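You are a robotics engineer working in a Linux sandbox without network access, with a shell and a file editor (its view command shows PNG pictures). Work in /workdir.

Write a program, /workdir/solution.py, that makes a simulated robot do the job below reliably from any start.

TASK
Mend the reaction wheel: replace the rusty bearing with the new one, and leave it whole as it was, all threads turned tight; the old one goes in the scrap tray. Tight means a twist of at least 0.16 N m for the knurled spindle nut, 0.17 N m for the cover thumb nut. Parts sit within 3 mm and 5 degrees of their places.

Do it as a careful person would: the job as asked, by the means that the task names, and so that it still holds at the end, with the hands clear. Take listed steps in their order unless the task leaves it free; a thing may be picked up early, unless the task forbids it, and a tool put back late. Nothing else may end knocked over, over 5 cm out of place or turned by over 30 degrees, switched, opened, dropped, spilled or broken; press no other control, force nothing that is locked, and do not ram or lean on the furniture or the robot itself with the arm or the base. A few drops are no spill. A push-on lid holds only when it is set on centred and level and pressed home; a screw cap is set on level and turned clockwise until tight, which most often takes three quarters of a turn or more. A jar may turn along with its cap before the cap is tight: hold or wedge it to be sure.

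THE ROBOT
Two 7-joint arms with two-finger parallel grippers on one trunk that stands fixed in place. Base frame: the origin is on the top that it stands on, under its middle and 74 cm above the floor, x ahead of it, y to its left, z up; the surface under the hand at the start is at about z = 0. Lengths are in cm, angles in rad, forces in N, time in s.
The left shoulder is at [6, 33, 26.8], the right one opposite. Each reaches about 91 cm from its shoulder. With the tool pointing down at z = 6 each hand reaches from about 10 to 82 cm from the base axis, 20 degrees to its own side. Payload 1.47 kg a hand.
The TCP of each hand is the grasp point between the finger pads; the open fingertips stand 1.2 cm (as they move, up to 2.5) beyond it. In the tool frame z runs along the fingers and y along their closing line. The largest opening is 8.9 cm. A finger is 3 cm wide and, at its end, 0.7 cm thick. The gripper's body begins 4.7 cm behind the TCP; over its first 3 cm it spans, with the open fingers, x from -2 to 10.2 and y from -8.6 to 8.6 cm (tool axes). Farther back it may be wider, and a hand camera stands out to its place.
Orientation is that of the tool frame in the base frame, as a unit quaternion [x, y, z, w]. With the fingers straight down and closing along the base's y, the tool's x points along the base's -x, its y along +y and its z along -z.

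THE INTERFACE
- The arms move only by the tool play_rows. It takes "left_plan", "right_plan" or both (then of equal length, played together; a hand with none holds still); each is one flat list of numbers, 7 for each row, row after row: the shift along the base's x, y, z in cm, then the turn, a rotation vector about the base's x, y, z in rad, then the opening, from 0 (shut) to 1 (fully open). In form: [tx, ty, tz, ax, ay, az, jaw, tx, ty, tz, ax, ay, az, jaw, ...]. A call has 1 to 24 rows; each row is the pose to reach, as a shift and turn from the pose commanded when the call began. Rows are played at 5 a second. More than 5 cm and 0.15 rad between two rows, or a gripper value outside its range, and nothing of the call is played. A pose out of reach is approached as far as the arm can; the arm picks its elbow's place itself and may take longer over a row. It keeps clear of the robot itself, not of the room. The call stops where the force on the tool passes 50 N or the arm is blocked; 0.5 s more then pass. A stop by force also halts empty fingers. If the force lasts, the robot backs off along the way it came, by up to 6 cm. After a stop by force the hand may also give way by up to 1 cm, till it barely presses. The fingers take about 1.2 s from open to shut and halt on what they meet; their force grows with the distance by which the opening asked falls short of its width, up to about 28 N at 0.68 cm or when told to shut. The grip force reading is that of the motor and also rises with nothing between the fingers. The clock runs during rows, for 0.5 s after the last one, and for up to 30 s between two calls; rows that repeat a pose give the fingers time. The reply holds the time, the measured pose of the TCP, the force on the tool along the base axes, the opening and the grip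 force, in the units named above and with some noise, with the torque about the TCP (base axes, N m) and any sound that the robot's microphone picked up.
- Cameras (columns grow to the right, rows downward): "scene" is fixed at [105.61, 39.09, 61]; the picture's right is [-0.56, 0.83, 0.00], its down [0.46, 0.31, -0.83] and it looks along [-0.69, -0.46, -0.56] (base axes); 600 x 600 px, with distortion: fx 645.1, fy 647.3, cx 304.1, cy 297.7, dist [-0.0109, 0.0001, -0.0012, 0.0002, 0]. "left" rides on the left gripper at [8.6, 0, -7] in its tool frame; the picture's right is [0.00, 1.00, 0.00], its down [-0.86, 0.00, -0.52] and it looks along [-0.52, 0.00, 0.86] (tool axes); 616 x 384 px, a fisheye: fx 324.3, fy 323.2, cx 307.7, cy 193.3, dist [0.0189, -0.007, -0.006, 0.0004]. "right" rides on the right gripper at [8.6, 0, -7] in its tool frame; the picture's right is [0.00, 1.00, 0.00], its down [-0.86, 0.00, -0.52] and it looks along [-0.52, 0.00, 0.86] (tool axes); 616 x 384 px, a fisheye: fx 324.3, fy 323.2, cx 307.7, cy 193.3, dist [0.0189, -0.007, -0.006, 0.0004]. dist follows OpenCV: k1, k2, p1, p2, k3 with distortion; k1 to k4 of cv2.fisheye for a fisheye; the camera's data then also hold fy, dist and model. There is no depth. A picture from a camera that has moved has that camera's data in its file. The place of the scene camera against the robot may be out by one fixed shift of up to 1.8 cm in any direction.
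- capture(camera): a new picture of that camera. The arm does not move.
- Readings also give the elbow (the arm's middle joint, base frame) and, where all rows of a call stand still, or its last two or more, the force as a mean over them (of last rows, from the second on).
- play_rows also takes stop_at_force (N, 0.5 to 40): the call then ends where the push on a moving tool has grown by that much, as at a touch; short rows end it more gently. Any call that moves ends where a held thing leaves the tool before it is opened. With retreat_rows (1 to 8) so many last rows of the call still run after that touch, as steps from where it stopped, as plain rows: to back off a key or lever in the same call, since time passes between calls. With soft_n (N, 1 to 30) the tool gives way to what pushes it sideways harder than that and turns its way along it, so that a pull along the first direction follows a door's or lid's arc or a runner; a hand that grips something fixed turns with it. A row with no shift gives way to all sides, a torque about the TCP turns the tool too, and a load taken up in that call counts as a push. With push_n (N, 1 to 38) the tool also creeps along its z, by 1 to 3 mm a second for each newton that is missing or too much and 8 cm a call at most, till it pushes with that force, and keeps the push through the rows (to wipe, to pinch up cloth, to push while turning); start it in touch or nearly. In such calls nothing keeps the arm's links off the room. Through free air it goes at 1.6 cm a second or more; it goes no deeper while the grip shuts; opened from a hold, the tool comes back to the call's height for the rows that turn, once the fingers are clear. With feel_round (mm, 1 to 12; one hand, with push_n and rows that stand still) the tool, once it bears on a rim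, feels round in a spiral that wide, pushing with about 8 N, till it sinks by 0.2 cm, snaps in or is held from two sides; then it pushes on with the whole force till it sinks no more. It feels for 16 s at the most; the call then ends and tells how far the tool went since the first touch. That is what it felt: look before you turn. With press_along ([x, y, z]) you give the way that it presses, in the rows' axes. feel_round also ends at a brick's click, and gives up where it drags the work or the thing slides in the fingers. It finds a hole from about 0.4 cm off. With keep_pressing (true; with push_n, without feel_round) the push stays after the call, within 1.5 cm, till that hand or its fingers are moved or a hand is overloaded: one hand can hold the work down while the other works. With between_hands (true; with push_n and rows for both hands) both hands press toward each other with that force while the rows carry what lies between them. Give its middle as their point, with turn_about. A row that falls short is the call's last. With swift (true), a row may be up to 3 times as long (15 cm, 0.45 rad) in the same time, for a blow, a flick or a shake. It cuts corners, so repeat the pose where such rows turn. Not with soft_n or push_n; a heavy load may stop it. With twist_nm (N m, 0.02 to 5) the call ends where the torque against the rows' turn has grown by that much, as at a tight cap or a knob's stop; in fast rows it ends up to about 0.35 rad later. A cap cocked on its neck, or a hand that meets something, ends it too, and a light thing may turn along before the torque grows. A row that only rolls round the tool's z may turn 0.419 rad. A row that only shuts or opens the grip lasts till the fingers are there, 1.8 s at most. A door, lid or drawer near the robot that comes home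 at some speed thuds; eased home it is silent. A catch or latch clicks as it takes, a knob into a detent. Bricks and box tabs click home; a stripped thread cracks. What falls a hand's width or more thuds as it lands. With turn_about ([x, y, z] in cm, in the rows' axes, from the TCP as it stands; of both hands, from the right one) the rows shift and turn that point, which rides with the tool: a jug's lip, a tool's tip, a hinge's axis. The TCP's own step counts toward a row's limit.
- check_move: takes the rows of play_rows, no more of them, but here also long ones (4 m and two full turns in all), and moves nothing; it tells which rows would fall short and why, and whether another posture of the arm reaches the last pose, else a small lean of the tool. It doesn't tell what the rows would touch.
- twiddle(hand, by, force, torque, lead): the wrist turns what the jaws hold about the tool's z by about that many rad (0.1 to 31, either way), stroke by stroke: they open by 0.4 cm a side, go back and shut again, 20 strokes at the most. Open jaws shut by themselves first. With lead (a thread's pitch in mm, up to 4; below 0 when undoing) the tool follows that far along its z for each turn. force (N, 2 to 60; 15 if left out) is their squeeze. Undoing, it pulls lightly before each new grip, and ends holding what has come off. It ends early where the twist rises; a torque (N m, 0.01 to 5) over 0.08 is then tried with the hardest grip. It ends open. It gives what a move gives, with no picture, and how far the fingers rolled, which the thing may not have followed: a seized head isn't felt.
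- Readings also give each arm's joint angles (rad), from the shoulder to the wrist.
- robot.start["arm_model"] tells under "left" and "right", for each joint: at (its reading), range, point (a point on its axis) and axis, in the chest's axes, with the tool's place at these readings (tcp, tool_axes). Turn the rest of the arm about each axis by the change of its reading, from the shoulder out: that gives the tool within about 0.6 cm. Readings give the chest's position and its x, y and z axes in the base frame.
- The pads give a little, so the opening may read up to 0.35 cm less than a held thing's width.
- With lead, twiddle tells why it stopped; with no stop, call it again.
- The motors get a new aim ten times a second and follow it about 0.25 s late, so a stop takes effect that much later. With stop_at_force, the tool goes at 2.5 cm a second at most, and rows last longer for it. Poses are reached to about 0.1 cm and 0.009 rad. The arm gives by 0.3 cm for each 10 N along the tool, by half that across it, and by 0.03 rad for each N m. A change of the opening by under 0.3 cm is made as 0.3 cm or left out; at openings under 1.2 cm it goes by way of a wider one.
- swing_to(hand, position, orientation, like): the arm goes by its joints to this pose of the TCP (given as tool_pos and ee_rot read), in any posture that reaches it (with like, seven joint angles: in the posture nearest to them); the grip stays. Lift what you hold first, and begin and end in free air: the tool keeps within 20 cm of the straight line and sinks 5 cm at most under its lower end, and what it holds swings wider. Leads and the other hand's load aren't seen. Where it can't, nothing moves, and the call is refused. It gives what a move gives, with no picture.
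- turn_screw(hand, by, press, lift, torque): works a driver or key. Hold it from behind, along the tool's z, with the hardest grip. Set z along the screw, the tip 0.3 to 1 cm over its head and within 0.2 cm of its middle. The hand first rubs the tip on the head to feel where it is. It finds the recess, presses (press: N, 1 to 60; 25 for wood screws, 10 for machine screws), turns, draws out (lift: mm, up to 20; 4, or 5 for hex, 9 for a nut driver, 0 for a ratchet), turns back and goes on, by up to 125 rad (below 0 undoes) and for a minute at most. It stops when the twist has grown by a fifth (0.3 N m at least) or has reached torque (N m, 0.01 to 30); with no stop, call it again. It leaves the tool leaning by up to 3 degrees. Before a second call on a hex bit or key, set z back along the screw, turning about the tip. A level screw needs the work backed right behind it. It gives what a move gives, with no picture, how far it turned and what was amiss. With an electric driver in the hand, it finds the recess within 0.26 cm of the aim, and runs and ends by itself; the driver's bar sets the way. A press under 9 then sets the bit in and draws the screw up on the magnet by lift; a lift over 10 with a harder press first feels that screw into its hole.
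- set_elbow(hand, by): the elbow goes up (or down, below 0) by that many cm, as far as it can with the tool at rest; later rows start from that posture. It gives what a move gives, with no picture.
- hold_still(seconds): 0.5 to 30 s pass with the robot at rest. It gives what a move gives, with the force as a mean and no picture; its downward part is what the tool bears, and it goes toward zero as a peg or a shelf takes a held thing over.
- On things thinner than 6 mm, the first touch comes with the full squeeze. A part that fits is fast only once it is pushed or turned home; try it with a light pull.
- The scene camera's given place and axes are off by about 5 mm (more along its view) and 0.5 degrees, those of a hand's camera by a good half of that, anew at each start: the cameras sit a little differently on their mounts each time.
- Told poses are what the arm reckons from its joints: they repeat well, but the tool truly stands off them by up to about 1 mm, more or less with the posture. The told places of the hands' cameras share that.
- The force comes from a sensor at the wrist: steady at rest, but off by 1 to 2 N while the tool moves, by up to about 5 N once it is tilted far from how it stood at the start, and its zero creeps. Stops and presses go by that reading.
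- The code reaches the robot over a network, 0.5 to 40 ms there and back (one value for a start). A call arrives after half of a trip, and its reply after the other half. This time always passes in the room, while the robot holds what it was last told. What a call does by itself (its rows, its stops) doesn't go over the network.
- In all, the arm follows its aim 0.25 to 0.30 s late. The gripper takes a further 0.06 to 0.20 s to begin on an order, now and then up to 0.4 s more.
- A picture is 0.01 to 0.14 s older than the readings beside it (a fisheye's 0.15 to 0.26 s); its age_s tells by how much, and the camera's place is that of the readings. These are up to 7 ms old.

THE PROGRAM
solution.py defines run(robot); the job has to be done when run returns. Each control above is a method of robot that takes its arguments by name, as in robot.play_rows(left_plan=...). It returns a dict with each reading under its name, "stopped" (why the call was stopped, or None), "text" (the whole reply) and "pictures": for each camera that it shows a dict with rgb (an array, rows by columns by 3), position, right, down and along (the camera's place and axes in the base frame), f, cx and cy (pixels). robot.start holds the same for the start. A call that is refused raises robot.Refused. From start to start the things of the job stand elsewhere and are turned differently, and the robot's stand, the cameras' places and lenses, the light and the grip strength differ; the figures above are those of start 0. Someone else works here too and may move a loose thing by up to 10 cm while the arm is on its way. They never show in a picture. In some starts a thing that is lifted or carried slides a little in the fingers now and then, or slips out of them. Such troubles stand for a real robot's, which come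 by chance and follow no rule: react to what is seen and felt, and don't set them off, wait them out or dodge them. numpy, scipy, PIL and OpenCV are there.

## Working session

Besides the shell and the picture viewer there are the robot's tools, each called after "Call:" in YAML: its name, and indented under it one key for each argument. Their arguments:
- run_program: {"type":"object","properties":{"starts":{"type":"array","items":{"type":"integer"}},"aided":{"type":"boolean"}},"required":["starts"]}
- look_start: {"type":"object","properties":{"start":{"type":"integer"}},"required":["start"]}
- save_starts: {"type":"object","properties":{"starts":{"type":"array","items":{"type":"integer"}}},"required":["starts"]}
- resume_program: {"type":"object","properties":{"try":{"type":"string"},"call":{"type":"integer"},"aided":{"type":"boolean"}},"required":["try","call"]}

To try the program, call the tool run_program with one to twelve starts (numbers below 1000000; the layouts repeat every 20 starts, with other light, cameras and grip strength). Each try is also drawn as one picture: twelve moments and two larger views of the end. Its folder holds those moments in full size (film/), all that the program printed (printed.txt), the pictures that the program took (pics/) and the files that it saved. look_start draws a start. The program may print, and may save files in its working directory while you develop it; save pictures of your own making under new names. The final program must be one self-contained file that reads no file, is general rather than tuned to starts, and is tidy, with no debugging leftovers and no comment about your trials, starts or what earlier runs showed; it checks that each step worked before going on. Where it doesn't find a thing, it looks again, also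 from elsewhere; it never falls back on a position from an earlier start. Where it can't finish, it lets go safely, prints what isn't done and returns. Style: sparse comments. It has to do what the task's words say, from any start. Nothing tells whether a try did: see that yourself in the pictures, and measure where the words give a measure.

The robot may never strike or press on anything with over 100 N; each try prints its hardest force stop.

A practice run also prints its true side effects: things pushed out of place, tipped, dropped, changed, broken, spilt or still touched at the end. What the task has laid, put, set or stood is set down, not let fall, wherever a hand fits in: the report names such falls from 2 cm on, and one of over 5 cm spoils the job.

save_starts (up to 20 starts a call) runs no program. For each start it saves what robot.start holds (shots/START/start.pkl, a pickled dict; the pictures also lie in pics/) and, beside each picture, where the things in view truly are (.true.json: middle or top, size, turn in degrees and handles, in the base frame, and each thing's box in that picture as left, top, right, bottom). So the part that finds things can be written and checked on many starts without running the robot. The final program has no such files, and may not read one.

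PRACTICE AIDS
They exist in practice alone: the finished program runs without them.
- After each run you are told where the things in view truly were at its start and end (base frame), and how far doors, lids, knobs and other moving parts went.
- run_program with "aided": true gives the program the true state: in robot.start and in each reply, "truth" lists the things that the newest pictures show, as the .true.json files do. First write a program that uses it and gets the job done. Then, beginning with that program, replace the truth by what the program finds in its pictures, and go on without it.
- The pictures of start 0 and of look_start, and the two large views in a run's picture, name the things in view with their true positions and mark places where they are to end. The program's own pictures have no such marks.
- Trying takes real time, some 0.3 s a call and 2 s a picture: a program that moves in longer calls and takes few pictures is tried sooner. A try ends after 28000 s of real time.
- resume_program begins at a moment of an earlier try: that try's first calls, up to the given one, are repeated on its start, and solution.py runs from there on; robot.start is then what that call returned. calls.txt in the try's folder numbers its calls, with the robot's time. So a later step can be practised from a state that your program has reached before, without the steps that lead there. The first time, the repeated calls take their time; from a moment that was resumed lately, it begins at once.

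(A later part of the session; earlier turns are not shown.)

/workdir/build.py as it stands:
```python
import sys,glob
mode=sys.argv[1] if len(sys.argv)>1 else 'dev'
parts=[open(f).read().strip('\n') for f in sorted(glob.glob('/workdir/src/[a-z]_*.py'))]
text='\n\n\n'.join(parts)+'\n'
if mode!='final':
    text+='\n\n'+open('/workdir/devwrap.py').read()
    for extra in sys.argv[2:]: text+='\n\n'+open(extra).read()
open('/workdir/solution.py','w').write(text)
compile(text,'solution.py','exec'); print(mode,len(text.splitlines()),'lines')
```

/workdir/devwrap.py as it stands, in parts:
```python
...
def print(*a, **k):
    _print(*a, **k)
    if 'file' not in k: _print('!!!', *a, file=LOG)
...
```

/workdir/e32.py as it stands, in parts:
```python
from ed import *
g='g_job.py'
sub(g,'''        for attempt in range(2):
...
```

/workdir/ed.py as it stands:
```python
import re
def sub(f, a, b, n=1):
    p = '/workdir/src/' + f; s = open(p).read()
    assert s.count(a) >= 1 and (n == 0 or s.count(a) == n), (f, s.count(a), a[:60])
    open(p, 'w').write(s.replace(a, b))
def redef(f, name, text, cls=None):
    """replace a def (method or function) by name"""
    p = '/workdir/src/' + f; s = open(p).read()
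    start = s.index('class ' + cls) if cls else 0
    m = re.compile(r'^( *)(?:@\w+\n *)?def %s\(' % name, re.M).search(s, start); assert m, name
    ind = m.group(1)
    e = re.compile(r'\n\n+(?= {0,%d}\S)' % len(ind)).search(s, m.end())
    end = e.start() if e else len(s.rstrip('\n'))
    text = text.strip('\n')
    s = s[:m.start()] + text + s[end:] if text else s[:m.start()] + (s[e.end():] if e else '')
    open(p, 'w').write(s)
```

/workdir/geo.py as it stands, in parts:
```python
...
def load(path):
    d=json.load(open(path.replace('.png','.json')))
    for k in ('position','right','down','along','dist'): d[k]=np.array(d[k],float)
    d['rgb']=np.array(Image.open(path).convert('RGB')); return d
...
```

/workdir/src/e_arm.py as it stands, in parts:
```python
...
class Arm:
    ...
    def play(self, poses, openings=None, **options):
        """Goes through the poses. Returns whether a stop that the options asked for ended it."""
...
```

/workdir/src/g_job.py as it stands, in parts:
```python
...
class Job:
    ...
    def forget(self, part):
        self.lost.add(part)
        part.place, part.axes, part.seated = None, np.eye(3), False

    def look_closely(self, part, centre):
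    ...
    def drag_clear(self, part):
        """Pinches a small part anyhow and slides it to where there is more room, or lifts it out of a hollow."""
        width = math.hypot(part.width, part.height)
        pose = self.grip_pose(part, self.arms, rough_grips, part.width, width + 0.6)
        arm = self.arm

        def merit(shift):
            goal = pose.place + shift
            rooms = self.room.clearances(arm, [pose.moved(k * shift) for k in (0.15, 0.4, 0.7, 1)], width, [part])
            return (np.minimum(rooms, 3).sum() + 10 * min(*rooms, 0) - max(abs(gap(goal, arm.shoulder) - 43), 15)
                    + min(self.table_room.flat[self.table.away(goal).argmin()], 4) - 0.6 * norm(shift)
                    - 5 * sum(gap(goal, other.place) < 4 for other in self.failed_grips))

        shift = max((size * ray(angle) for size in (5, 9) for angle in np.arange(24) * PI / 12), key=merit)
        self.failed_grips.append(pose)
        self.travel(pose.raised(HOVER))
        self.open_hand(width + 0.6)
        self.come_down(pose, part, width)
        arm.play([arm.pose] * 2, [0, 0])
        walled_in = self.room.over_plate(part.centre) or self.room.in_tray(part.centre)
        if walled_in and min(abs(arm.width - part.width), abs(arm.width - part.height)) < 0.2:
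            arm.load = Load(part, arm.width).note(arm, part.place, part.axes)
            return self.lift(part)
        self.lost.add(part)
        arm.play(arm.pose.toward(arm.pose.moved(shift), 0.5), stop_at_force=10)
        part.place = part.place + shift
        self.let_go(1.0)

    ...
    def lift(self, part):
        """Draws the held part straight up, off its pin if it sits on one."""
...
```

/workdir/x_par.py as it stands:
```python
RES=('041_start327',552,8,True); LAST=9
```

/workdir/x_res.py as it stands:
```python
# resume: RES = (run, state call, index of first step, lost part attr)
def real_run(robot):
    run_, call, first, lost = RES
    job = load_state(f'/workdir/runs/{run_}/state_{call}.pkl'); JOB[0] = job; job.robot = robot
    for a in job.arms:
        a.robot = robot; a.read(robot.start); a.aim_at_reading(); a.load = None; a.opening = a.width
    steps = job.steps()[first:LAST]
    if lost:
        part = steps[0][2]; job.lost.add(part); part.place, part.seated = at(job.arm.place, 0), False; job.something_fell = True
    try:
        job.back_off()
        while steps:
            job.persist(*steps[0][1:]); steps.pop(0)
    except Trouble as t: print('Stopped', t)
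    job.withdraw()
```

```bash
cd /workdir; cat > e33.py <<'E'
from ed import *
g='g_job.py'
sub(g,'''        arm.play([arm.pose] * 2, [0, 0])
        walled_in''','''        self.lost.add(part)
        arm.play([arm.pose] * 2, [0, 0])
        walled_in''')
sub(g,'''            return self.lift(part)
        self.lost.add(part)
''','''            return self.lift(part)
''')
E
python3 e33.py; sed -n 510,520p runs/046_start350/log.txt | cut -c1-150; ls runs/046_start350 runs/046_start355 | grep state; sed -n 368,378p runs/046_start355/log.txt | cut -c1-150; echo "RES=('046_start356',427,6,True); LAST=7" > x_par.py; python3 build.py dev x_res.py x_par.py
```

```text
634 925 l lift<pick_up<hold_well<put_on 2  [29.30 -14.25 6.06] h-1.11 l0.002 F[1.0 -0.6 0.1] T[0.06 0.18 -0.01] w2.73 j-0.27 e50   
637 928 l over_thread<start_thread<screw 13  [21.28 10.38 12.90] h-0.98 l0.002 F[0.4 -0.4 0.7] T[0.05 0.10 -0.01] w5.25 j0.37 e52   
   DROP spindle nut on row 10 at [22.31 7.33 12.45] from wheel 3.2
638 930 l over_thread<start_thread<screw 2  [21.29 10.36 12.91] h-0.98 l0.002 F[0.5 -0.3 0.8] T[0.03 0.11 -0.02] w0.00 j0.37 e52   
!!! the spindle nut slipped out of the fingers
639 931 l back_off 1  [21.29 10.36 12.91] h-0.98 l0.002 F[0.5 -0.3 0.8] T[0.03 0.14 -0.02] w0.00 j0.37 e52   
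640 932 l set_opening<open_hand<back_off 1  [21.29 10.36 12.91] h-0.98 l0.002 F[0.5 -0.3 0.8] T[0.05 0.10 -0.02] w0.99 j0.37 e52   
641 934 l set_opening<open_hand<search<p 1  [21.29 10.36 12.90] h-0.98 l0.002 F[0.5 -0.3 0.8] T[0.03 0.12 -0.01] w8.88 j0.37 e52   
643 938 l travel<views_over<search<put_o 20  [21.31 10.35 18.07] h0.92 l0.002 F[0.4 -0.3 0.6] T[0.07 0.13 0.00] w8.88 j2.19 e51   
644 939 l pause<views_over<search<put_on hold  [21.30 10.36 18.05] h0.92 l0.002 F[0.4 -0.4 0.7] T[0.03 0.08 0.00] w8.88 j2.19 e51   
647 942 l travel<views_over<search<put_o 8  [21.34 10.32 17.99] h-0.98 l0.002 F[0.7 -0.3 0.7] T[0.03 0.14 -0.01] w8.88 j0.57 e47   
state_134.pkl
state_215.pkl
state_237.pkl
state_319.pkl
state_425.pkl
state_499.pkl
state_55.pkl
state_597.pkl
state_623.pkl
state_134.pkl
state_198.pkl
state_387.pkl
state_453.pkl
state_54.pkl
state_650.pkl
state_93.pkl
   DROP rusty bearing off row 9 at [27.56 8.44 11.70] from wheel 18.5
467 740 l scrap 2  [23.09 9.66 11.69] h-1.84 l0.002 F[-0.2 0.1 0.4] T[0.02 -0.08 0.00] w0.00 j-1.22 e54   
!!! the rusty bearing slipped out of the fingers
468 741 l back_off 1  [23.09 9.66 11.69] h-1.84 l0.002 F[-0.3 0.1 0.5] T[0.02 -0.05 0.00] w0.00 j-1.22 e54   
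469 742 l set_opening<open_hand<back_off 1  [23.09 9.66 11.69] h-1.84 l0.002 F[-0.3 0.1 0.4] T[0.00 -0.04 0.00] w1.00 j-1.22 e54   
470 743 l feel_to<back_off 4 stop_=14 [23.05 9.62 12.96] h-1.84 l0.002 F[-0.4 0.0 0.2] T[0.02 -0.08 0.01] w1.00 j-1.22 e53   
472 746 l set_opening<open_hand<search<h 1  [23.05 9.62 12.94] h-1.84 l0.002 F[-0.4 0.0 0.2] T[0.02 -0.07 0.00] w8.83 j-1.22 e53   
474 749 l travel<views_over<search<hold_ 13  [23.10 9.65 17.97] h-2.84 l0.004 F[-0.2 0.1 0.3] T[0.00 -0.03 0.00] w8.83 j-2.10 e53   
475 750 l pause<views_over<search<hold_w hold  [23.11 9.65 17.98] h-2.84 l0.004 F[-0.2 0.1 0.2] T[0.00 -0.04 0.00] w8.83 j-2.10 e53   
478 752 l travel<views_over<search<hold_ 8  [23.10 9.65 17.98] h-0.94 l0.003 F[-0.3 -0.1 0.5] T[0.03 -0.05 0.00] w8.83 j-0.45 e50   
479 753 l pause<views_over<search<hold_w hold  [23.10 9.66 17.97] h-0.94 l0.003 F[-0.2 -0.0 0.3] T[0.03 -0.05 0.00] w8.83 j-0.46 e50   
dev 2366 lines
```

Call:
resume_program:
  try: "046_start356"
  call: 447
  aided: true

```text
start 356: the program ran to its end; ended at 816 s after 86 calls; force stops 0; side effects: none; picture: runs/047_start356/film.png
truly, at the start (base frame, cm): new bearing middle [43.5, 29.0, 0.7], turned -34.0 degrees; domed wheel cover middle [29.6, 13.6, 6.9], turned -135.0 degrees; cover thumb nut middle [34.4, 18.4, 6.6], turned -135.0 degrees; cover thumb nut middle [24.7, 8.8, 6.6], turned -135.0 degrees; scrap top [21.0, -0.3, 0.4], turned 109.0 degrees; leaflet middle [45.9, -5.0, 13.3], turned -130.0 degrees; scrap tray middle [21.0, -0.3, 1.3], turned 109.0 degrees; wiring chart middle [70.1, -27.0, 13.3], turned 45.0 degrees
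truly, at the end (base frame, cm): new bearing middle [29.6, 13.5, 3.7], turned 112.0 degrees; brass flywheel middle [57.1, 28.0, 1.6], turned -102.0 degrees; domed wheel cover middle [31.1, 46.1, 1.7], turned -153.0 degrees; knurled spindle nut middle [41.0, 38.0, 0.8], turned -107.0 degrees; cover thumb nut middle [33.9, 31.3, 1.2], turned -177.0 degrees; cover thumb nut middle [44.1, 21.1, 1.0], turned -75.0 degrees; rusty bearing middle [21.2, -0.3, 1.1], turned -76.0 degrees; scrap top [21.0, -0.3, 0.4], turned 109.0 degrees
the new bearing lay so that the hand could not take it
```

```bash
cd /workdir; echo "RES=('046_start355',453,5,True); LAST=6" > x_par.py; python3 build.py dev x_res.py x_par.py
```

```text
dev 2366 lines
```

Call:
resume_program:
  try: "046_start355"
  call: 472
  aided: true

```text
start 355: the program ran to its end; ended at 1048 s after 172 calls; force stops 0; side effects: rw worn was dropped, not set down; picture: runs/048_start355/film.png
truly, at the start (base frame, cm): new bearing middle [36.5, 14.8, 0.7], turned 29.0 degrees; domed wheel cover middle [45.5, 3.7, 6.9], turned -180.0 degrees; cover thumb nut middle [52.3, 3.7, 6.6], turned -180.0 degrees; cover thumb nut middle [38.7, 3.7, 6.6], turned -180.0 degrees; scrap top [23.2, 9.9, 0.4], turned 160.0 degrees; leaflet middle [55.4, -15.0, 13.3], turned -180.0 degrees; scrap tray middle [23.2, 9.9, 1.3], turned 160.0 degrees
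truly, at the end (base frame, cm): new bearing middle [36.5, 14.8, 0.7], turned 29.0 degrees; brass flywheel middle [41.5, 29.1, 1.6], turned -128.0 degrees; domed wheel cover middle [20.0, -8.7, 1.7], turned 109.0 degrees; knurled spindle nut middle [61.1, 14.7, 0.8], turned -127.0 degrees; cover thumb nut middle [53.4, 18.2, 1.0], turned -173.0 degrees; cover thumb nut middle [45.9, 18.3, 1.0], turned -164.0 degrees; rusty bearing middle [18.3, 16.0, 1.1], turned 11.0 degrees; scrap top [20.9, 12.2, 0.4], turned 155.0 degrees; wiring chart middle [45.5, -53.6, 13.3], turned 0.0 degrees
the fingers missed the rusty bearing
the fingers missed the rusty bearing
the fingers met something at the rusty bearing
```

```bash
cd /workdir; echo "RES=('046_start350',623,8,True); LAST=9" > x_par.py; python3 build.py dev x_res.py x_par.py
```

```text
dev 2366 lines
```

Call:
resume_program:
  try: "046_start350"
  call: 641
  aided: true

```text
start 350: the program ran to its end; ended at 1219 s after 169 calls; force stops 0; side effects: rw worn was dropped, not set down; picture: runs/049_start350/film.png
truly, at the start (base frame, cm): new bearing middle [28.5, 40.5, 0.7], turned 24.0 degrees; domed wheel cover middle [21.3, 10.5, 6.9], turned -90.0 degrees; cover thumb nut middle [21.3, 17.3, 6.6], turned -90.0 degrees; cover thumb nut middle [21.3, 3.7, 6.6], turned -90.0 degrees; scrap top [19.1, -22.6, 0.4], turned -78.0 degrees; leaflet middle [48.3, 5.5, 13.3], turned -81.0 degrees
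truly, at the end (base frame, cm): brass flywheel middle [21.3, 10.5, 4.7], turned 125.0 degrees; domed wheel cover middle [42.2, 38.9, 1.7], turned 9.0 degrees; knurled spindle nut middle [21.3, 10.5, 7.0], turned -90.0 degrees; cover thumb nut middle [30.9, -5.6, 1.0], turned 5.0 degrees; cover thumb nut middle [22.8, -7.1, 1.0], turned 123.0 degrees; rusty bearing middle [20.1, -19.3, 1.1], turned -28.0 degrees; scrap top [19.0, -22.7, 0.4], turned -78.0 degrees
```

```bash
cd /workdir; grep -v "hold_still\|capture\|pause<\|views_over" runs/048_start355/log.txt | cut -c1-190 | head -90; grep -n "TRAY" src/a_head.py src/c_survey.py; sed -n '/^def spot_tray/,/^def /p' src/c_survey.py
```

```text
1 747 l back_off 1  [23.05 9.63 12.96] h-1.84 l0.003 F[-0.2 0.0 0.3] T[0.02 -0.05 0.00] w8.83 j-1.22 e53   
=== STEP scrap rusty bearing call 1 real 0 cpu 2
3 748 l set_opening<open_hand<search<h 1  [23.05 9.63 12.96] h-1.84 l0.003 F[-0.4 0.0 0.3] T[0.02 -0.08 0.00] w8.83 j-1.22 e53   
   fallen rusty bearing shot 2 n 3 span 16 at [19.86 12.90 1.21] tilt 0 sup 0.55 err [0.06 -0.00 0.11] yaw 12.0 tilt 180
   fallen rusty bearing shot 5 n 3 span 2.48 at [19.82 12.90 1.09] tilt 0 sup 0.53 err [0.02 -0.00 -0.01] yaw 12.0 tilt 180
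30 796 l travel<use<best_pose<grip_pose 24  [25.52 37.13 38.01] h-0.59 l0.004 F[-0.2 -0.3 0.2] T[0.06 -0.05 0.00] w8.83 j-0.28 e46   
31 798 l travel<use<best_pose<grip_pose 12  [28.99 52.33 38.07] h0.70 l0.003 F[-0.1 0.1 0.5] T[0.03 -0.03 0.01] w8.83 j0.42 e51   
34 804 r travel<pick_up<hold_well<scrap 24  [21.15 11.03 37.94] h2.18 l0.702 F[-0.7 -1.1 -0.3] T[0.17 -0.05 -0.11] w8.88 j-1.49 e56   
35 807 r travel<pick_up<hold_well<scrap 9  [21.12 11.00 9.70] h2.18 l0.702 F[-0.4 -1.0 -0.8] T[0.16 -0.04 -0.09] w8.88 j-2.15 e55   
36 808 r set_opening<open_hand<pick_up< 1  [21.12 11.01 9.70] h2.18 l0.702 F[-0.6 -1.2 -0.3] T[0.17 -0.07 -0.11] w3.89 j-2.15 e55   
37 809 r settle<come_down<pick_up<hold_ 3  [21.17 11.01 5.52] h2.18 l0.704 F[-0.5 -1.1 -0.2] T[0.16 -0.05 -0.09] w3.89 j-2.30 e53   
38 812 r feel_to<come_down<pick_up<hold 7 stop_=7 [21.23 11.02 3.21] h2.18 l0.702 F[-0.1 -1.1 0.4] T[0.18 -0.05 -0.11] w3.84 j-2.38 e52 STOP stopped in row 7 (right hand): the force on the t
39 814 r come_down<pick_up<hold_well<sc 2  [21.14 11.01 3.26] h2.18 l0.699 F[-0.7 -1.3 2.0] T[0.23 -0.06 -0.12] w3.44 j-2.38 e52   
40 815 r feel_to<come_down<pick_up<hold 3 stop_=5 [21.16 10.96 3.26] h2.18 l0.698 F[-0.7 -2.0 1.4] T[0.18 -0.06 -0.10] w3.44 j-2.38 e52 STOP stopped in row 3 (right hand): the force on the t
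41 816 r close_on<pick_up<hold_well<scr 2  [21.16 10.96 3.25] h2.18 l0.698 F[-0.6 -1.2 0.3] T[0.17 -0.05 -0.09] w0.00 j-2.38 e52   
42 818 r set_opening<open_hand<check_gr 1  [21.15 10.96 3.25] h2.18 l0.698 F[-0.6 -1.3 0.1] T[0.17 -0.06 -0.10] w3.79 j-2.38 e52   
!!! the fingers missed the rusty bearing
43 818 r back_off 1  [21.15 10.96 3.25] h2.18 l0.698 F[-0.6 -1.2 -0.2] T[0.18 -0.05 -0.10] w3.79 j-2.38 e52   
44 824 r feel_to<back_off 24 stop_=14 [21.19 10.99 12.62] h2.18 l0.699 F[-0.6 -1.2 -0.5] T[0.20 -0.04 -0.10] w3.79 j-2.05 e55   
45 825 r feel_to<back_off 1 stop_=14 [21.18 11.01 12.95] h2.18 l0.698 F[-0.7 -1.2 -0.7] T[0.21 -0.03 -0.11] w3.79 j-2.04 e55   
47 827 r travel<straighten<back_off 8  [21.14 11.05 12.98] h2.18 l0.004 F[-0.6 -1.3 -0.8] T[0.19 -0.10 0.02] w3.79 j-0.89 e55   
49 834 r travel<use<best_pose<tray_pose 24  [26.89 -35.79 37.96] h0.05 l0.007 F[-0.6 -1.0 -0.8] T[0.16 -0.09 0.02] w3.79 j0.04 e49   
50 836 r travel<use<best_pose<tray_pose 8  [28.95 -52.33 37.95] h-0.70 l0.002 F[-0.6 -1.4 -0.6] T[0.18 -0.10 0.02] w3.79 j0.31 e52   
   fallen rusty bearing shot 8 n 3 span 16 at [19.61 14.50 1.15] tilt 0 sup 0.52 err [-0.09 0.00 0.05] yaw 15.0 tilt 180
   fallen rusty bearing shot 11 n 3 span 2.48 at [19.62 14.50 1.11] tilt 0 sup 0.56 err [-0.08 0.00 0.01] yaw 15.0 tilt 180
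77 881 l travel<use<best_pose<grip_pose 20  [28.95 52.31 38.08] h0.70 l0.004 F[-0.0 0.6 0.3] T[0.06 -0.05 0.01] w8.83 j0.49 e50   
80 886 r travel<pick_up<hold_well<scrap 24  [20.95 12.67 37.99] h2.20 l0.699 F[-0.8 -1.6 -0.6] T[0.25 -0.06 -0.13] w3.79 j-1.39 e56   
81 889 r travel<pick_up<hold_well<scrap 9  [20.98 12.65 9.79] h2.19 l0.698 F[-0.6 -1.1 -0.6] T[0.19 -0.05 -0.09] w3.79 j-2.16 e54   
82 890 r set_opening<open_hand<pick_up< 1  [20.99 12.64 9.77] h2.19 l0.698 F[-0.7 -1.4 -0.3] T[0.23 -0.04 -0.11] w3.79 j-2.16 e54   
83 891 r settle<come_down<pick_up<hold_ 3  [21.01 12.65 5.55] h2.19 l0.698 F[-0.6 -1.4 -0.2] T[0.19 -0.06 -0.10] w3.79 j-2.31 e53   
84 893 r feel_to<come_down<pick_up<hold 7 stop_=7 [21.03 12.68 3.22] h2.19 l0.704 F[-0.6 -1.5 0.6] T[0.17 -0.07 -0.10] w3.79 j-2.39 e52 STOP stopped in row 7 (right hand): the force on the t
85 895 r come_down<pick_up<hold_well<sc 2  [20.99 12.69 3.23] h2.19 l0.702 F[-0.5 -1.8 2.1] T[0.24 0.00 -0.13] w3.44 j-2.38 e52   
86 896 r feel_to<come_down<pick_up<hold 3 stop_=5 [20.99 12.66 3.23] h2.19 l0.700 F[-0.7 -2.2 1.3] T[0.18 -0.02 -0.09] w3.48 j-2.38 e52 STOP stopped in row 3 (right hand): the force on the t
87 898 r close_on<pick_up<hold_well<scr 2  [20.99 12.66 3.23] h2.19 l0.700 F[-0.7 -1.5 0.2] T[0.21 -0.04 -0.10] w0.00 j-2.38 e52   
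88 900 r set_opening<open_hand<check_gr 1  [20.98 12.64 3.21] h2.19 l0.699 F[-0.6 -1.4 -0.0] T[0.18 -0.04 -0.08] w3.79 j-2.38 e52   
!!! the fingers missed the rusty bearing
89 900 r back_off 1  [20.99 12.66 3.23] h2.19 l0.699 F[-0.7 -1.4 -0.4] T[0.19 -0.04 -0.08] w3.79 j-2.38 e52   
90 906 r feel_to<back_off 24 stop_=14 [21.02 12.59 12.58] h2.19 l0.698 F[-0.5 -1.3 -0.5] T[0.22 -0.03 -0.10] w3.79 j-2.06 e55   
91 907 r feel_to<back_off 1 stop_=14 [20.99 12.58 13.00] h2.19 l0.700 F[-0.7 -1.4 -0.7] T[0.24 -0.04 -0.12] w3.79 j-2.05 e55   
93 909 r travel<straighten<back_off 8  [20.99 12.67 13.03] h2.19 l0.002 F[-0.5 -1.4 -0.7] T[0.19 -0.07 0.02] w3.79 j-0.98 e54   
95 916 r travel<use<best_pose<tray_pose 24  [26.89 -35.34 37.98] h0.05 l0.003 F[-0.5 -1.0 -0.8] T[0.16 -0.08 0.02] w3.79 j0.41 e45   
96 918 r travel<use<best_pose<tray_pose 8  [29.00 -52.23 38.03] h-0.70 l0.002 F[-0.3 -1.6 -0.8] T[0.20 -0.07 0.02] w3.79 j0.65 e47   
   fallen rusty bearing shot 14 n 3 span 16 at [18.42 15.70 1.04] tilt 0 sup 0.58 err [0.02 -0.00 -0.06] yaw 12.0 tilt 180
   fallen rusty bearing shot 17 n 3 span 2.48 at [18.37 15.68 1.12] tilt 0 sup 0.61 err [-0.03 -0.02 0.02] yaw 12.0 tilt 180
125 963 l travel<use<best_pose<grip_pose 20  [28.92 52.28 38.03] h0.70 l0.006 F[-0.3 0.4 0.4] T[0.06 -0.10 0.00] w8.83 j1.02 e39   
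127 965 r tend_elbow<travel<pick_up<hold set_ by=25 [29.02 -52.21 37.98] h-0.70 l0.002 F[-0.5 -0.9 -0.6] T[0.16 -0.07 0.03] w3.79 j0.23 e53  REACH 
129 971 r travel<pick_up<hold_well<scrap 24  [19.23 13.49 38.03] h1.92 l0.701 F[-0.6 -1.2 -0.2] T[0.17 -0.05 -0.07] w3.79 j-1.14 e56   
130 974 r travel<pick_up<hold_well<scrap 10  [19.27 13.46 9.74] h1.92 l0.701 F[-0.4 -1.1 -0.8] T[0.18 -0.06 -0.08] w3.79 j-2.11 e55   
131 974 r set_opening<open_hand<pick_up< 1  [19.28 13.47 9.78] h1.92 l0.701 F[-0.5 -1.1 -0.3] T[0.19 -0.04 -0.06] w3.79 j-2.10 e55   
132 976 r settle<come_down<pick_up<hold_ 3  [19.17 13.52 5.56] h1.92 l0.701 F[-0.8 -1.1 -0.4] T[0.19 -0.06 -0.09] w3.79 j-2.32 e54   
133 978 r feel_to<come_down<pick_up<hold 7 stop_=7 [19.22 13.60 3.46] h1.92 l0.708 F[-0.4 -1.2 -0.3] T[0.19 -0.06 -0.09] w3.79 j-2.43 e53 STOP stopped in row 7 (right hand): the force on the
134 980 r feel_to<come_down<pick_up<hold 6 stop_=20 [19.24 13.53 6.43] h1.92 l0.694 F[-0.7 -1.2 -0.5] T[0.20 -0.05 -0.09] w3.79 j-2.26 e54   
!!! the fingers met something at the rusty bearing
135 981 r back_off 1  [19.25 13.56 6.44] h1.92 l0.698 F[-0.6 -1.2 -0.6] T[0.21 -0.04 -0.08] w3.79 j-2.26 e54   
136 985 r feel_to<back_off 17 stop_=14 [19.20 13.57 13.05] h1.92 l0.698 F[-0.6 -1.1 -0.5] T[0.20 -0.04 -0.07] w3.79 j-1.92 e56   
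138 987 r travel<straighten<back_off 8  [19.17 13.56 13.03] h1.92 l0.002 F[-0.3 -1.3 -0.8] T[0.19 -0.07 0.03] w3.79 j-0.61 e54   
140 994 r travel<use<best_pose<tray_pose 24  [27.07 -39.82 38.03] h-0.20 l0.008 F[-0.6 -1.0 -0.6] T[0.17 -0.08 0.02] w3.79 j0.39 e47   
141 996 r travel<use<best_pose<tray_pose 6  [28.91 -52.26 38.03] h-0.70 l0.004 F[-0.3 -1.6 -0.8] T[0.18 -0.07 0.03] w3.79 j0.52 e50   
   fallen rusty bearing shot 20 n 3 span 16 at [18.30 15.95 1.10] tilt 0 sup 0.59 err [-0.00 -0.05 0.00] yaw 11.0 tilt 180
   fallen rusty bearing shot 23 n 3 span 2.48 at [18.32 15.94 1.12] tilt 0 sup 0.62 err [0.02 -0.06 0.02] yaw 11.0 tilt 180
169 1041 l back_off<withdraw 1  [18.85 15.06 10.15] h0.76 l0.004 F[-0.5 0.1 0.3] T[-0.01 -0.09 0.01] w8.83 j1.65 e51   
170 1043 l feel_to<back_off<withdraw 8 stop_=14 [18.85 15.08 13.07] h0.76 l0.004 F[-0.6 -0.1 0.1] T[0.02 -0.10 0.01] w8.83 j1.64 e50   
172 1048 l travel<<lambda><withdraw 19  [28.88 52.29 38.01] h0.71 l0.004 F[-0.2 0.4 0.3] T[0.07 -0.08 0.01] w8.83 j0.87 e43   
END calls 172 real 297 cpu 86
src/a_head.py:15:TRAY = (12.0, 9.0, 2.5)
src/a_head.py:16:TRAY_FLOOR = 0.4
src/c_survey.py:90:    yellow = patch.agreed(shots, TRAY[2] - 0.7, yellowness)
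src/c_survey.py:94:        out = np.maximum(np.abs(x * math.cos(yaw) + y * math.sin(yaw)) - TRAY[0] / 2,
src/c_survey.py:95:                         np.abs(y * math.cos(yaw) - x * math.sin(yaw)) - TRAY[1] / 2)
def spot_tray(shots, near, span):
    """Centre and long direction of the yellow tray, or None."""
    patch = Patch(near, span + 9, 0.4 if span > 20 else 0.25)
    yellow = patch.agreed(shots, TRAY[2] - 0.7, yellowness)
    x, y = patch.stencil(9.5)
    best, best_score = None, 0.35
    for yaw in np.arange(0, PI, PI / 36):
        out = np.maximum(np.abs(x * math.cos(yaw) + y * math.sin(yaw)) - TRAY[0] / 2,
                         np.abs(y * math.cos(yaw) - x * math.sin(yaw)) - TRAY[1] / 2)
        rim = np.minimum(patch.mean(yellow, out < 0), patch.mean(yellow, np.abs(out + 0.7) < 0.7))
        score = (rim - 0.6 * patch.mean(yellow, np.abs(out - 0.9) < 0.7)) * (patch.away(near) < span)
        for place, value in patch.peaks(score, 1, 1, best_score):
            best, best_score = (at(place, 0), yaw), value
    return best


def spot_blue_rings(shots, near, span):
```

```bash
cd /workdir; python3 build.py final; awk 'length>120' solution.py | wc -l; python3 -m pyflakes solution.py 2>&1 | head; cp solution.py cand_050.py
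```

```text
final 2245 lines
0
python3.13: No module named pyflakes
```

Call:
run_program:
  starts: [412,413,414,415,416,417,418,419,400,401,402,403]

```text
start 412: the simulator could not run this start; take another

start 413: the program ran to its end; ended at 1127 s after 578 calls; force stops 0; side effects: none; picture: runs/050_start413/film.png
truly, at the start (base frame, cm): new bearing middle [29.6, 21.5, 0.7], turned -69.0 degrees; domed wheel cover middle [22.5, 13.6, 6.9], turned -135.0 degrees; cover thumb nut middle [27.3, 18.4, 6.6], turned -135.0 degrees; cover thumb nut middle [17.7, 8.8, 6.6], turned -135.0 degrees; scrap top [9.7, -17.4, 0.4], turned -150.0 degrees; leaflet middle [44.7, -3.1, 13.3], turned -146.0 degrees; wiring chart middle [63.0, -27.0, 13.3], turned 45.0 degrees
truly, at the end (base frame, cm): domed wheel cover middle [22.5, 13.5, 6.9], turned -135.0 degrees; cover thumb nut middle [27.3, 18.4, 6.6], turned -15.0 degrees; cover thumb nut middle [17.7, 8.8, 6.6], turned -19.0 degrees; rusty bearing middle [9.1, -17.6, 1.1], turned -93.0 degrees; scrap top [9.7, -17.4, 0.4], turned -150.0 degrees
the right arm fell short
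The wheel is mended and the rusty bearing lies in the tray.

start 414: the program ran to its end; ended at 1036 s after 563 calls; force stops 0; side effects: none; picture: runs/050_start414/film.png
truly, at the start (base frame, cm): new bearing middle [70.8, -1.6, 0.7], turned 91.0 degrees; domed wheel cover middle [55.5, 3.7, 6.9], turned -180.0 degrees; cover thumb nut middle [62.3, 3.7, 6.6], turned -180.0 degrees; cover thumb nut middle [48.7, 3.7, 6.6], turned -180.0 degrees; scrap top [37.8, 7.5, 0.4], turned 148.0 degrees; scrap tray middle [37.8, 7.5, 1.3], turned 148.0 degrees; leaflet middle [62.5, -18.3, 13.3], turned 174.0 degrees
truly, at the end (base frame, cm): domed wheel cover middle [55.6, 3.7, 6.9], turned 180.0 degrees; cover thumb nut middle [62.3, 3.7, 6.6], turned -71.0 degrees; cover thumb nut middle [48.7, 3.7, 6.6], turned -78.0 degrees; rusty bearing middle [37.7, 7.8, 1.1], turned 103.0 degrees; scrap top [37.8, 7.5, 0.4], turned 148.0 degrees; wiring chart middle [55.5, -53.6, 13.3], turned 0.0 degrees
the fingers missed the new bearing
The wheel is mended and the rusty bearing lies in the tray.

start 415: the program ran to its end; ended at 934 s after 500 calls; force stops 0; side effects: none; picture: runs/050_start415/film.png
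truly, at the start (base frame, cm): new bearing middle [36.5, 14.8, 0.7], turned 29.0 degrees; domed wheel cover middle [45.5, 3.7, 6.9], turned -180.0 degrees; cover thumb nut middle [52.3, 3.7, 6.6], turned -180.0 degrees; cover thumb nut middle [38.7, 3.7, 6.6], turned -180.0 degrees; scrap top [23.2, 9.9, 0.4], turned 160.0 degrees; leaflet middle [55.4, -15.0, 13.3], turned -180.0 degrees; scrap tray middle [23.2, 9.9, 1.3], turned 160.0 degrees
truly, at the end (base frame, cm): domed wheel cover middle [45.6, 3.6, 6.9], turned -180.0 degrees; cover thumb nut middle [52.3, 3.7, 6.6], turned -52.0 degrees; cover thumb nut middle [38.7, 3.7, 6.6], turned -81.0 degrees; rusty bearing middle [23.0, 10.0, 1.1], turned 111.0 degrees; scrap top [23.2, 9.9, 0.4], turned 160.0 degrees; wiring chart middle [45.5, -53.6, 13.3], turned 0.0 degrees
The wheel is mended and the rusty bearing lies in the tray.

start 416: the program ran to its end; ended at 1001 s after 514 calls; force stops 0; side effects: none; picture: runs/050_start416/film.png
truly, at the start (base frame, cm): new bearing middle [43.5, 29.0, 0.7], turned -34.0 degrees; domed wheel cover middle [29.6, 13.6, 6.9], turned -135.0 degrees; cover thumb nut middle [34.4, 18.4, 6.6], turned -135.0 degrees; cover thumb nut middle [24.7, 8.8, 6.6], turned -135.0 degrees; scrap top [21.0, -0.3, 0.4], turned 109.0 degrees; leaflet middle [45.9, -5.0, 13.3], turned -130.0 degrees; scrap tray middle [21.0, -0.3, 1.3], turned 109.0 degrees
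truly, at the end (base frame, cm): domed wheel cover middle [29.6, 13.5, 6.9], turned -135.0 degrees; cover thumb nut middle [34.4, 18.4, 6.6], turned -49.0 degrees; cover thumb nut middle [24.7, 8.8, 6.6], turned -28.0 degrees; rusty bearing middle [21.2, -0.3, 1.1], turned -75.0 degrees; scrap top [21.0, -0.3, 0.4], turned 109.0 degrees
The wheel is mended and the rusty bearing lies in the tray.

start 417: the program ran to its end; ended at 1067 s after 614 calls; force stops 0; side effects: none; picture: runs/050_start417/film.png
truly, at the start (base frame, cm): new bearing middle [38.5, 14.3, 0.7], turned -36.0 degrees; domed wheel cover middle [29.6, 20.6, 6.9], turned -135.0 degrees; cover thumb nut middle [34.4, 25.5, 6.6], turned -135.0 degrees; cover thumb nut middle [24.7, 15.8, 6.6], turned -135.0 degrees; scrap top [13.7, 8.2, 0.4], turned -180.0 degrees; leaflet middle [51.2, 4.6, 13.3], turned -133.0 degrees; wiring chart middle [70.1, -19.9, 13.3], turned 45.0 degrees
truly, at the end (base frame, cm): domed wheel cover middle [29.5, 20.6, 6.9], turned -135.0 degrees; cover thumb nut middle [34.4, 25.5, 6.6], turned -57.0 degrees; cover thumb nut middle [24.7, 15.8, 6.6], turned -72.0 degrees; rusty bearing middle [13.7, 8.2, 1.1], turned 163.0 degrees; scrap top [13.7, 8.2, 0.4], turned -180.0 degrees
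the fingers missed the cover
The wheel is mended and the rusty bearing lies in the tray.

start 418: the program ran to its end; ended at 946 s after 498 calls; force stops 0; side effects: none; picture: runs/050_start418/film.png
truly, at the start (base frame, cm): new bearing middle [69.0, 6.2, 0.7], turned 26.0 degrees; domed wheel cover middle [55.5, 3.7, 6.9], turned -180.0 degrees; cover thumb nut middle [62.3, 3.7, 6.6], turned -180.0 degrees; cover thumb nut middle [48.7, 3.7, 6.6], turned -180.0 degrees; scrap top [28.3, -6.3, 0.4], turned 152.0 degrees; scrap tray middle [28.3, -6.3, 1.3], turned 152.0 degrees; leaflet middle [64.2, -21.4, 13.3], turned -170.0 degrees
truly, at the end (base frame, cm): domed wheel cover middle [55.6, 3.6, 6.9], turned -180.0 degrees; cover thumb nut middle [62.3, 3.7, 6.6], turned -75.0 degrees; cover thumb nut middle [48.7, 3.7, 6.6], turned -76.0 degrees; rusty bearing middle [28.4, -6.3, 1.1], turned 99.0 degrees; scrap top [28.3, -6.3, 0.4], turned 152.0 degrees; wiring chart middle [55.5, -53.6, 13.3], turned 0.0 degrees
The wheel is mended and the rusty bearing lies in the tray.

start 419: the program ran to its end; ended at 993 s after 507 calls; force stops 0; side effects: none; picture: runs/050_start419/film.png
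truly, at the start (base frame, cm): new bearing middle [44.3, 29.7, 0.7], turned 6.0 degrees; domed wheel cover middle [33.1, 17.1, 6.9], turned -135.0 degrees; cover thumb nut middle [37.9, 21.9, 6.6], turned -135.0 degrees; cover thumb nut middle [28.3, 12.3, 6.6], turned -135.0 degrees; scrap top [14.6, 2.4, 0.4], turned -144.0 degrees; leaflet middle [53.0, 1.0, 13.3], turned -144.0 degrees; scrap tray middle [14.6, 2.4, 1.3], turned -144.0 degrees
truly, at the end (base frame, cm): domed wheel cover middle [33.1, 17.2, 6.9], turned -135.0 degrees; cover thumb nut middle [37.9, 21.9, 6.6], turned -52.0 degrees; cover thumb nut middle [28.3, 12.3, 6.6], turned -34.0 degrees; rusty bearing middle [14.4, 2.6, 1.1], turned -145.0 degrees; scrap top [14.6, 2.4, 0.4], turned -144.0 degrees
The wheel is mended and the rusty bearing lies in the tray.

start 400: the program ran to its end; ended at 937 s after 493 calls; force stops 0; side effects: none; picture: runs/050_start400/film.png
truly, at the start (base frame, cm): new bearing middle [66.8, 2.5, 0.7], turned -43.0 degrees; domed wheel cover middle [55.5, 3.7, 6.9], turned -180.0 degrees; cover thumb nut middle [62.3, 3.7, 6.6], turned -180.0 degrees; cover thumb nut middle [48.7, 3.7, 6.6], turned -180.0 degrees; scrap top [29.2, -13.7, 0.4], turned -144.0 degrees; scrap tray middle [29.2, -13.7, 1.3], turned -144.0 degrees; leaflet middle [65.1, -21.0, 13.3], turned -167.0 degrees
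truly, at the end (base frame, cm): domed wheel cover middle [55.6, 3.7, 6.9], turned 180.0 degrees; cover thumb nut middle [62.3, 3.7, 6.6], turned -76.0 degrees; cover thumb nut middle [48.7, 3.7, 6.6], turned -74.0 degrees; rusty bearing middle [29.1, -13.6, 1.1], turned 147.0 degrees; scrap top [29.2, -13.7, 0.4], turned -144.0 degrees; wiring chart middle [55.5, -53.6, 13.3], turned 0.0 degrees
The wheel is mended and the rusty bearing lies in the tray.

start 401: the simulator could not run this start; take another

start 402: the program ran to its end; ended at 1028 s after 510 calls; force stops 0; side effects: none; picture: runs/050_start402/film.png
truly, at the start (base frame, cm): new bearing middle [25.8, 5.3, 0.7], turned 6.0 degrees; domed wheel cover middle [44.5, -3.7, 6.9], turned 0.0 degrees; cover thumb nut middle [37.7, -3.7, 6.6], turned 0.0 degrees; cover thumb nut middle [51.3, -3.7, 6.6], turned 0.0 degrees; scrap top [76.0, -8.7, 0.4], turned 1.0 degrees; leaflet middle [56.4, 26.5, 13.3], turned -4.0 degrees
truly, at the end (base frame, cm): new bearing middle [44.5, -3.7, 3.7], turned -21.0 degrees; domed wheel cover middle [44.6, -3.8, 6.9], turned 0.0 degrees; cover thumb nut middle [37.7, -3.7, 6.6], turned 87.0 degrees; cover thumb nut middle [51.3, -3.7, 6.6], turned 112.0 degrees; rusty bearing middle [75.9, -9.0, 1.1], turned -38.0 degrees; scrap top [76.0, -8.7, 0.4], turned 1.0 degrees; wiring chart middle [44.5, 53.6, 13.3], turned 180.0 degrees
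The wheel is mended and the rusty bearing lies in the tray.

start 403: the program ran to its end; ended at 1035 s after 568 calls; force stops 0; side effects: none; picture: runs/050_start403/film.png
truly, at the start (base frame, cm): new bearing middle [21.1, 26.2, 0.7], turned -132.0 degrees; domed wheel cover middle [21.3, 10.5, 6.9], turned -90.0 degrees; cover thumb nut middle [21.3, 17.3, 6.6], turned -90.0 degrees; cover thumb nut middle [21.3, 3.7, 6.6], turned -90.0 degrees; scrap top [18.8, -22.1, 0.4], turned -84.0 degrees; leaflet middle [51.4, 1.7, 13.3], turned -92.0 degrees; wiring chart middle [78.6, 10.5, 13.3], turned 90.0 degrees
truly, at the end (base frame, cm): new bearing middle [21.3, 10.5, 3.7], turned -121.0 degrees; brass flywheel middle [21.2, 10.5, 4.7], turned -91.0 degrees; domed wheel cover middle [21.3, 10.5, 6.9], turned -90.0 degrees; knurled spindle nut middle [21.3, 10.5, 7.0], turned 37.0 degrees; cover thumb nut middle [21.3, 17.3, 6.6], turned 38.0 degrees; cover thumb nut middle [21.3, 3.7, 6.6], turned 8.0 degrees; rusty bearing middle [18.7, -22.1, 1.1], turned -156.0 degrees; scrap top [18.8, -22.1, 0.4], turned -84.0 degrees
The wheel is mended and the rusty bearing lies in the tray.
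```

```bash
cd /workdir; ls -d runs/050*; ls runs/050_start412 runs/050_start401 2>&1 | head -20; for s in 413 414 417; do ls runs/050_start$s; wc -l runs/050_start$s/calls.txt; done; head -c 600 runs/050_start414/calls.txt; free -m; df -h /workdir | tail -1; du -sh runs
```

```text
runs/050_start400
runs/050_start402
runs/050_start403
runs/050_start413
runs/050_start414
runs/050_start415
runs/050_start416
runs/050_start417
runs/050_start418
runs/050_start419
ls: cannot access 'runs/050_start412': No such file or directory
ls: cannot access 'runs/050_start401': No such file or directory
calls.txt
film
film.png
pics
printed.txt
solution.py
578 runs/050_start413/calls.txt
calls.txt
film
film.png
pics
printed.txt
solution.py
563 runs/050_start414/calls.txt
calls.txt
film
film.png
pics
printed.txt
solution.py
614 runs/050_start417/calls.txt
1 1.0 s play_rows
2 2.8 s play_rows
3 3.8 s hold_still
4 3.8 s capture
5 4.8 s hold_still
6 4.8 s capture
7 6.4 s play_rows
8 7.4 s hold_still
9 7.4 s capture
10 8.5 s hold_still
11 8.5 s capture
12 10.0 s play_rows
13 11.1 s hold_still
14 11.1 s capture
15 12.1 s hold_still
16 12.1 s capture
17 13.7 s play_rows
18 14.7 s hold_still
19 14.7 s capture
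20 15.7 s hold_still
21 15.7 s capture
22 22.8 s play_rows
23 24.2 s set_elbow
24 24.2 s check_move
25 26.8 s play_rows
26 27.8 s hold_still
27 27.8 s capture
28 27.9 s check_move
29 29.8 s play_rows
30 30.8 s hold_still
31 30.8 s capture
32 30.9                total        used        free      shared  buff/cache   available
Mem:            3984         415        3516          13         327        3569
Swap:              0           0           0
/dev/vda        252G  8.6G   73G  11% /
7.1G	runs
```

View /workdir/runs/050_start417/film.png

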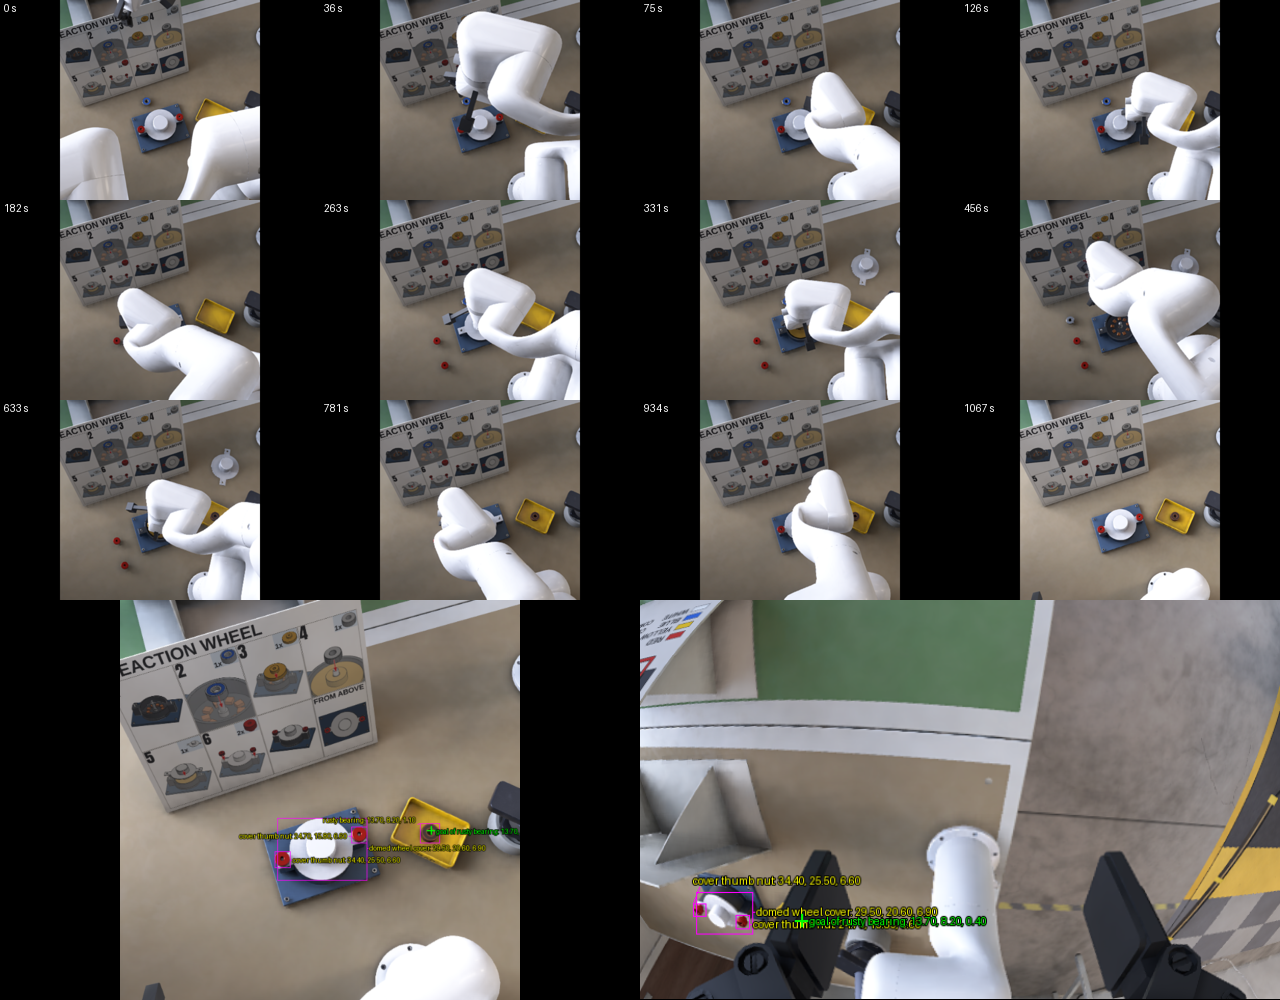

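```bash
cd /workdir; cat > t44.py <<'E'
import glob,json,sys
for f in sorted(glob.glob(f'runs/{sys.argv[1]}/pics/*t.json')):
    d=json.load(open(f)); print(f.split('/')[-1][:-5],[round(x) for x in d['position']],end=' | ')
E
python3 t44.py 050_start417; echo; echo; python3 t44.py 050_start414; cat mont.py | head -20
```

```text
000_left [25, 47, 44] | 000_right [38, 2, 43] | 005_left [29, 33, 43] | 007_right [25, -20, 43] | 010_left [40, 29, 43] | 012_right [37, -17, 43] | 016_left [37, 17, 43] | 018_right [40, -29, 43] | 021_left [25, 20, 43] | 024_right [29, -33, 43] | 030_left [22, 17, 41] | 035_left [32, 12, 41] | 039_left [38, 23, 41] | 044_left [28, 29, 41] | 049_left [28, 29, 20] | 054_left [38, 23, 23] | 058_left [32, 13, 20] | 063_left [22, 17, 23] | 113_left [50, 32, 14] | 121_left [50, 32, 17] | 160_left [43, 40, 14] | 167_left [43, 40, 17] | 185_left [20, -21, 14] | 192_left [20, -21, 17] | 230_left [55, 25, 13] | 237_left [56, 25, 17] | 254_left [32, 58, 15] | 262_left [32, 58, 18] | 282_left [14, 0, 20] | 292_left [14, 0, 17] | 299_left [47, 12, 17] | 309_left [37, 16, 19] | 319_left [37, 17, 20] | 325_left [32, 58, 18] | 336_left [37, 16, 21] | 344_left [37, 17, 21] | 350_left [55, 25, 17] | 365_left [23, 26, 20] | 400_left [38, 22, 23] | 406_left [20, -21, 17] | 424_left [9, -12, 25] | 477_left [-2, -10, 21] | 481_left [7, -20, 21] | 485_left [15, -9, 21] | 491_left [12, -21, 17] | 500_left [24, -24, 14] | 508_left [24, -24, 17] | 514_left [24, -25, 17] | 523_left [36, 27, 19] | 530_left [36, 27, 22] | 537_left [43, 40, 17] | 552_left [31, 33, 20] | 595_left [41, 20, 22] | 601_left [50, 32, 17] | 614_left [28, 24, 20] | 650_left [30, 9, 23] | 665_left [41, 20, 23] | 

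000_left [31, 24, 38] | 000_right [27, -17, 40] | 004_left [25, 20, 43] | 006_right [25, -20, 43] | 010_left [37, 17, 43] | 012_right [37, -17, 43] | 015_left [40, 29, 43] | 018_right [41, -29, 43] | 021_left [29, 33, 43] | 023_right [29, -33, 43] | 030_left [47, 17, 41] | 035_left [56, 11, 41] | 040_left [50, 1, 41] | 044_left [40, 5, 41] | 049_left [48, 0, 20] | 054_left [58, -4, 23] | 058_left [64, 6, 20] | 063_left [55, 13, 23] | 109_left [64, 16, 14] | 117_left [64, 16, 17] | 157_left [56, 16, 14] | 164_left [56, 16, 17] | 180_left [29, -16, 14] | 187_left [29, -16, 17] | 224_left [72, 21, 13] | 231_left [72, 21, 17] | 247_left [23, 2, 15] | 255_left [23, 2, 18] | 273_left [35, 0, 20] | 283_left [35, 0, 17] | 289_left [77, -5, 18] | 304_left [56, -3, 25] | 308_left [70, -1, 25] | 313_left [64, 11, 25] | 317_left [69, 16, 17] | 321_left [75, 5, 17] | 325_left [63, 0, 17] | 332_left [80, 3, 18] | 342_left [46, 20, 15] | 350_left [46, 20, 18] | 356_left [48, 19, 17] | 366_left [63, -1, 19] | 375_left [63, -1, 20] | 381_left [23, 2, 18] | 391_left [63, -1, 20] | 401_left [63, -1, 21] | 407_left [72, 20, 17] | 420_left [52, 12, 20] | 455_left [64, 1, 23] | 461_left [29, -15, 17] | 470_left [64, 4, 19] | 479_left [64, 4, 22] | 486_left [56, 16, 17] | 502_left [59, 12, 20] | 543_left [70, 0, 23] | 549_left [64, 16, 17] | 563_left [46, 12, 20] | 599_left [56, -1, 22] | 614_left [70, 0, 22] | import sys,glob
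from PIL import Image, ImageDraw
def mont(files,out,cols=2,scale=1.0,crop=None):
    ims=[Image.open(f).convert('RGB') for f in files]
    if crop: ims=[i.crop(crop) for i in ims]
    ims=[i.resize((int(i.width*scale),int(i.height*scale)),Image.LANCZOS) for i in ims]
    w=max(i.width for i in ims);h=max(i.height for i in ims)
    W=Image.new('RGB',(w*cols,h*((len(ims)+cols-1)//cols)))
    for k,i in enumerate(ims):
        W.paste(i,((k%cols)*w,(k//cols)*h)); ImageDraw.Draw(W).text(((k%cols)*w+3,(k//cols)*h+3),files[k].split('/')[-1],fill=(255,255,0))
    W.save(out)
if __name__=='__main__':
    import argparse
    p=argparse.ArgumentParser();p.add_argument('files',nargs='+');p.add_argument('-c',type=int,default=2);p.add_argument('-s',type=float,default=1.0);p.add_argument('-o',default='v/a.png');p.add_argument('--crop',default=None)
    a=p.parse_args(); mont(a.files,a.o,a.c,a.s,tuple(map(int,a.crop.split(','))) if a.crop else None)
```

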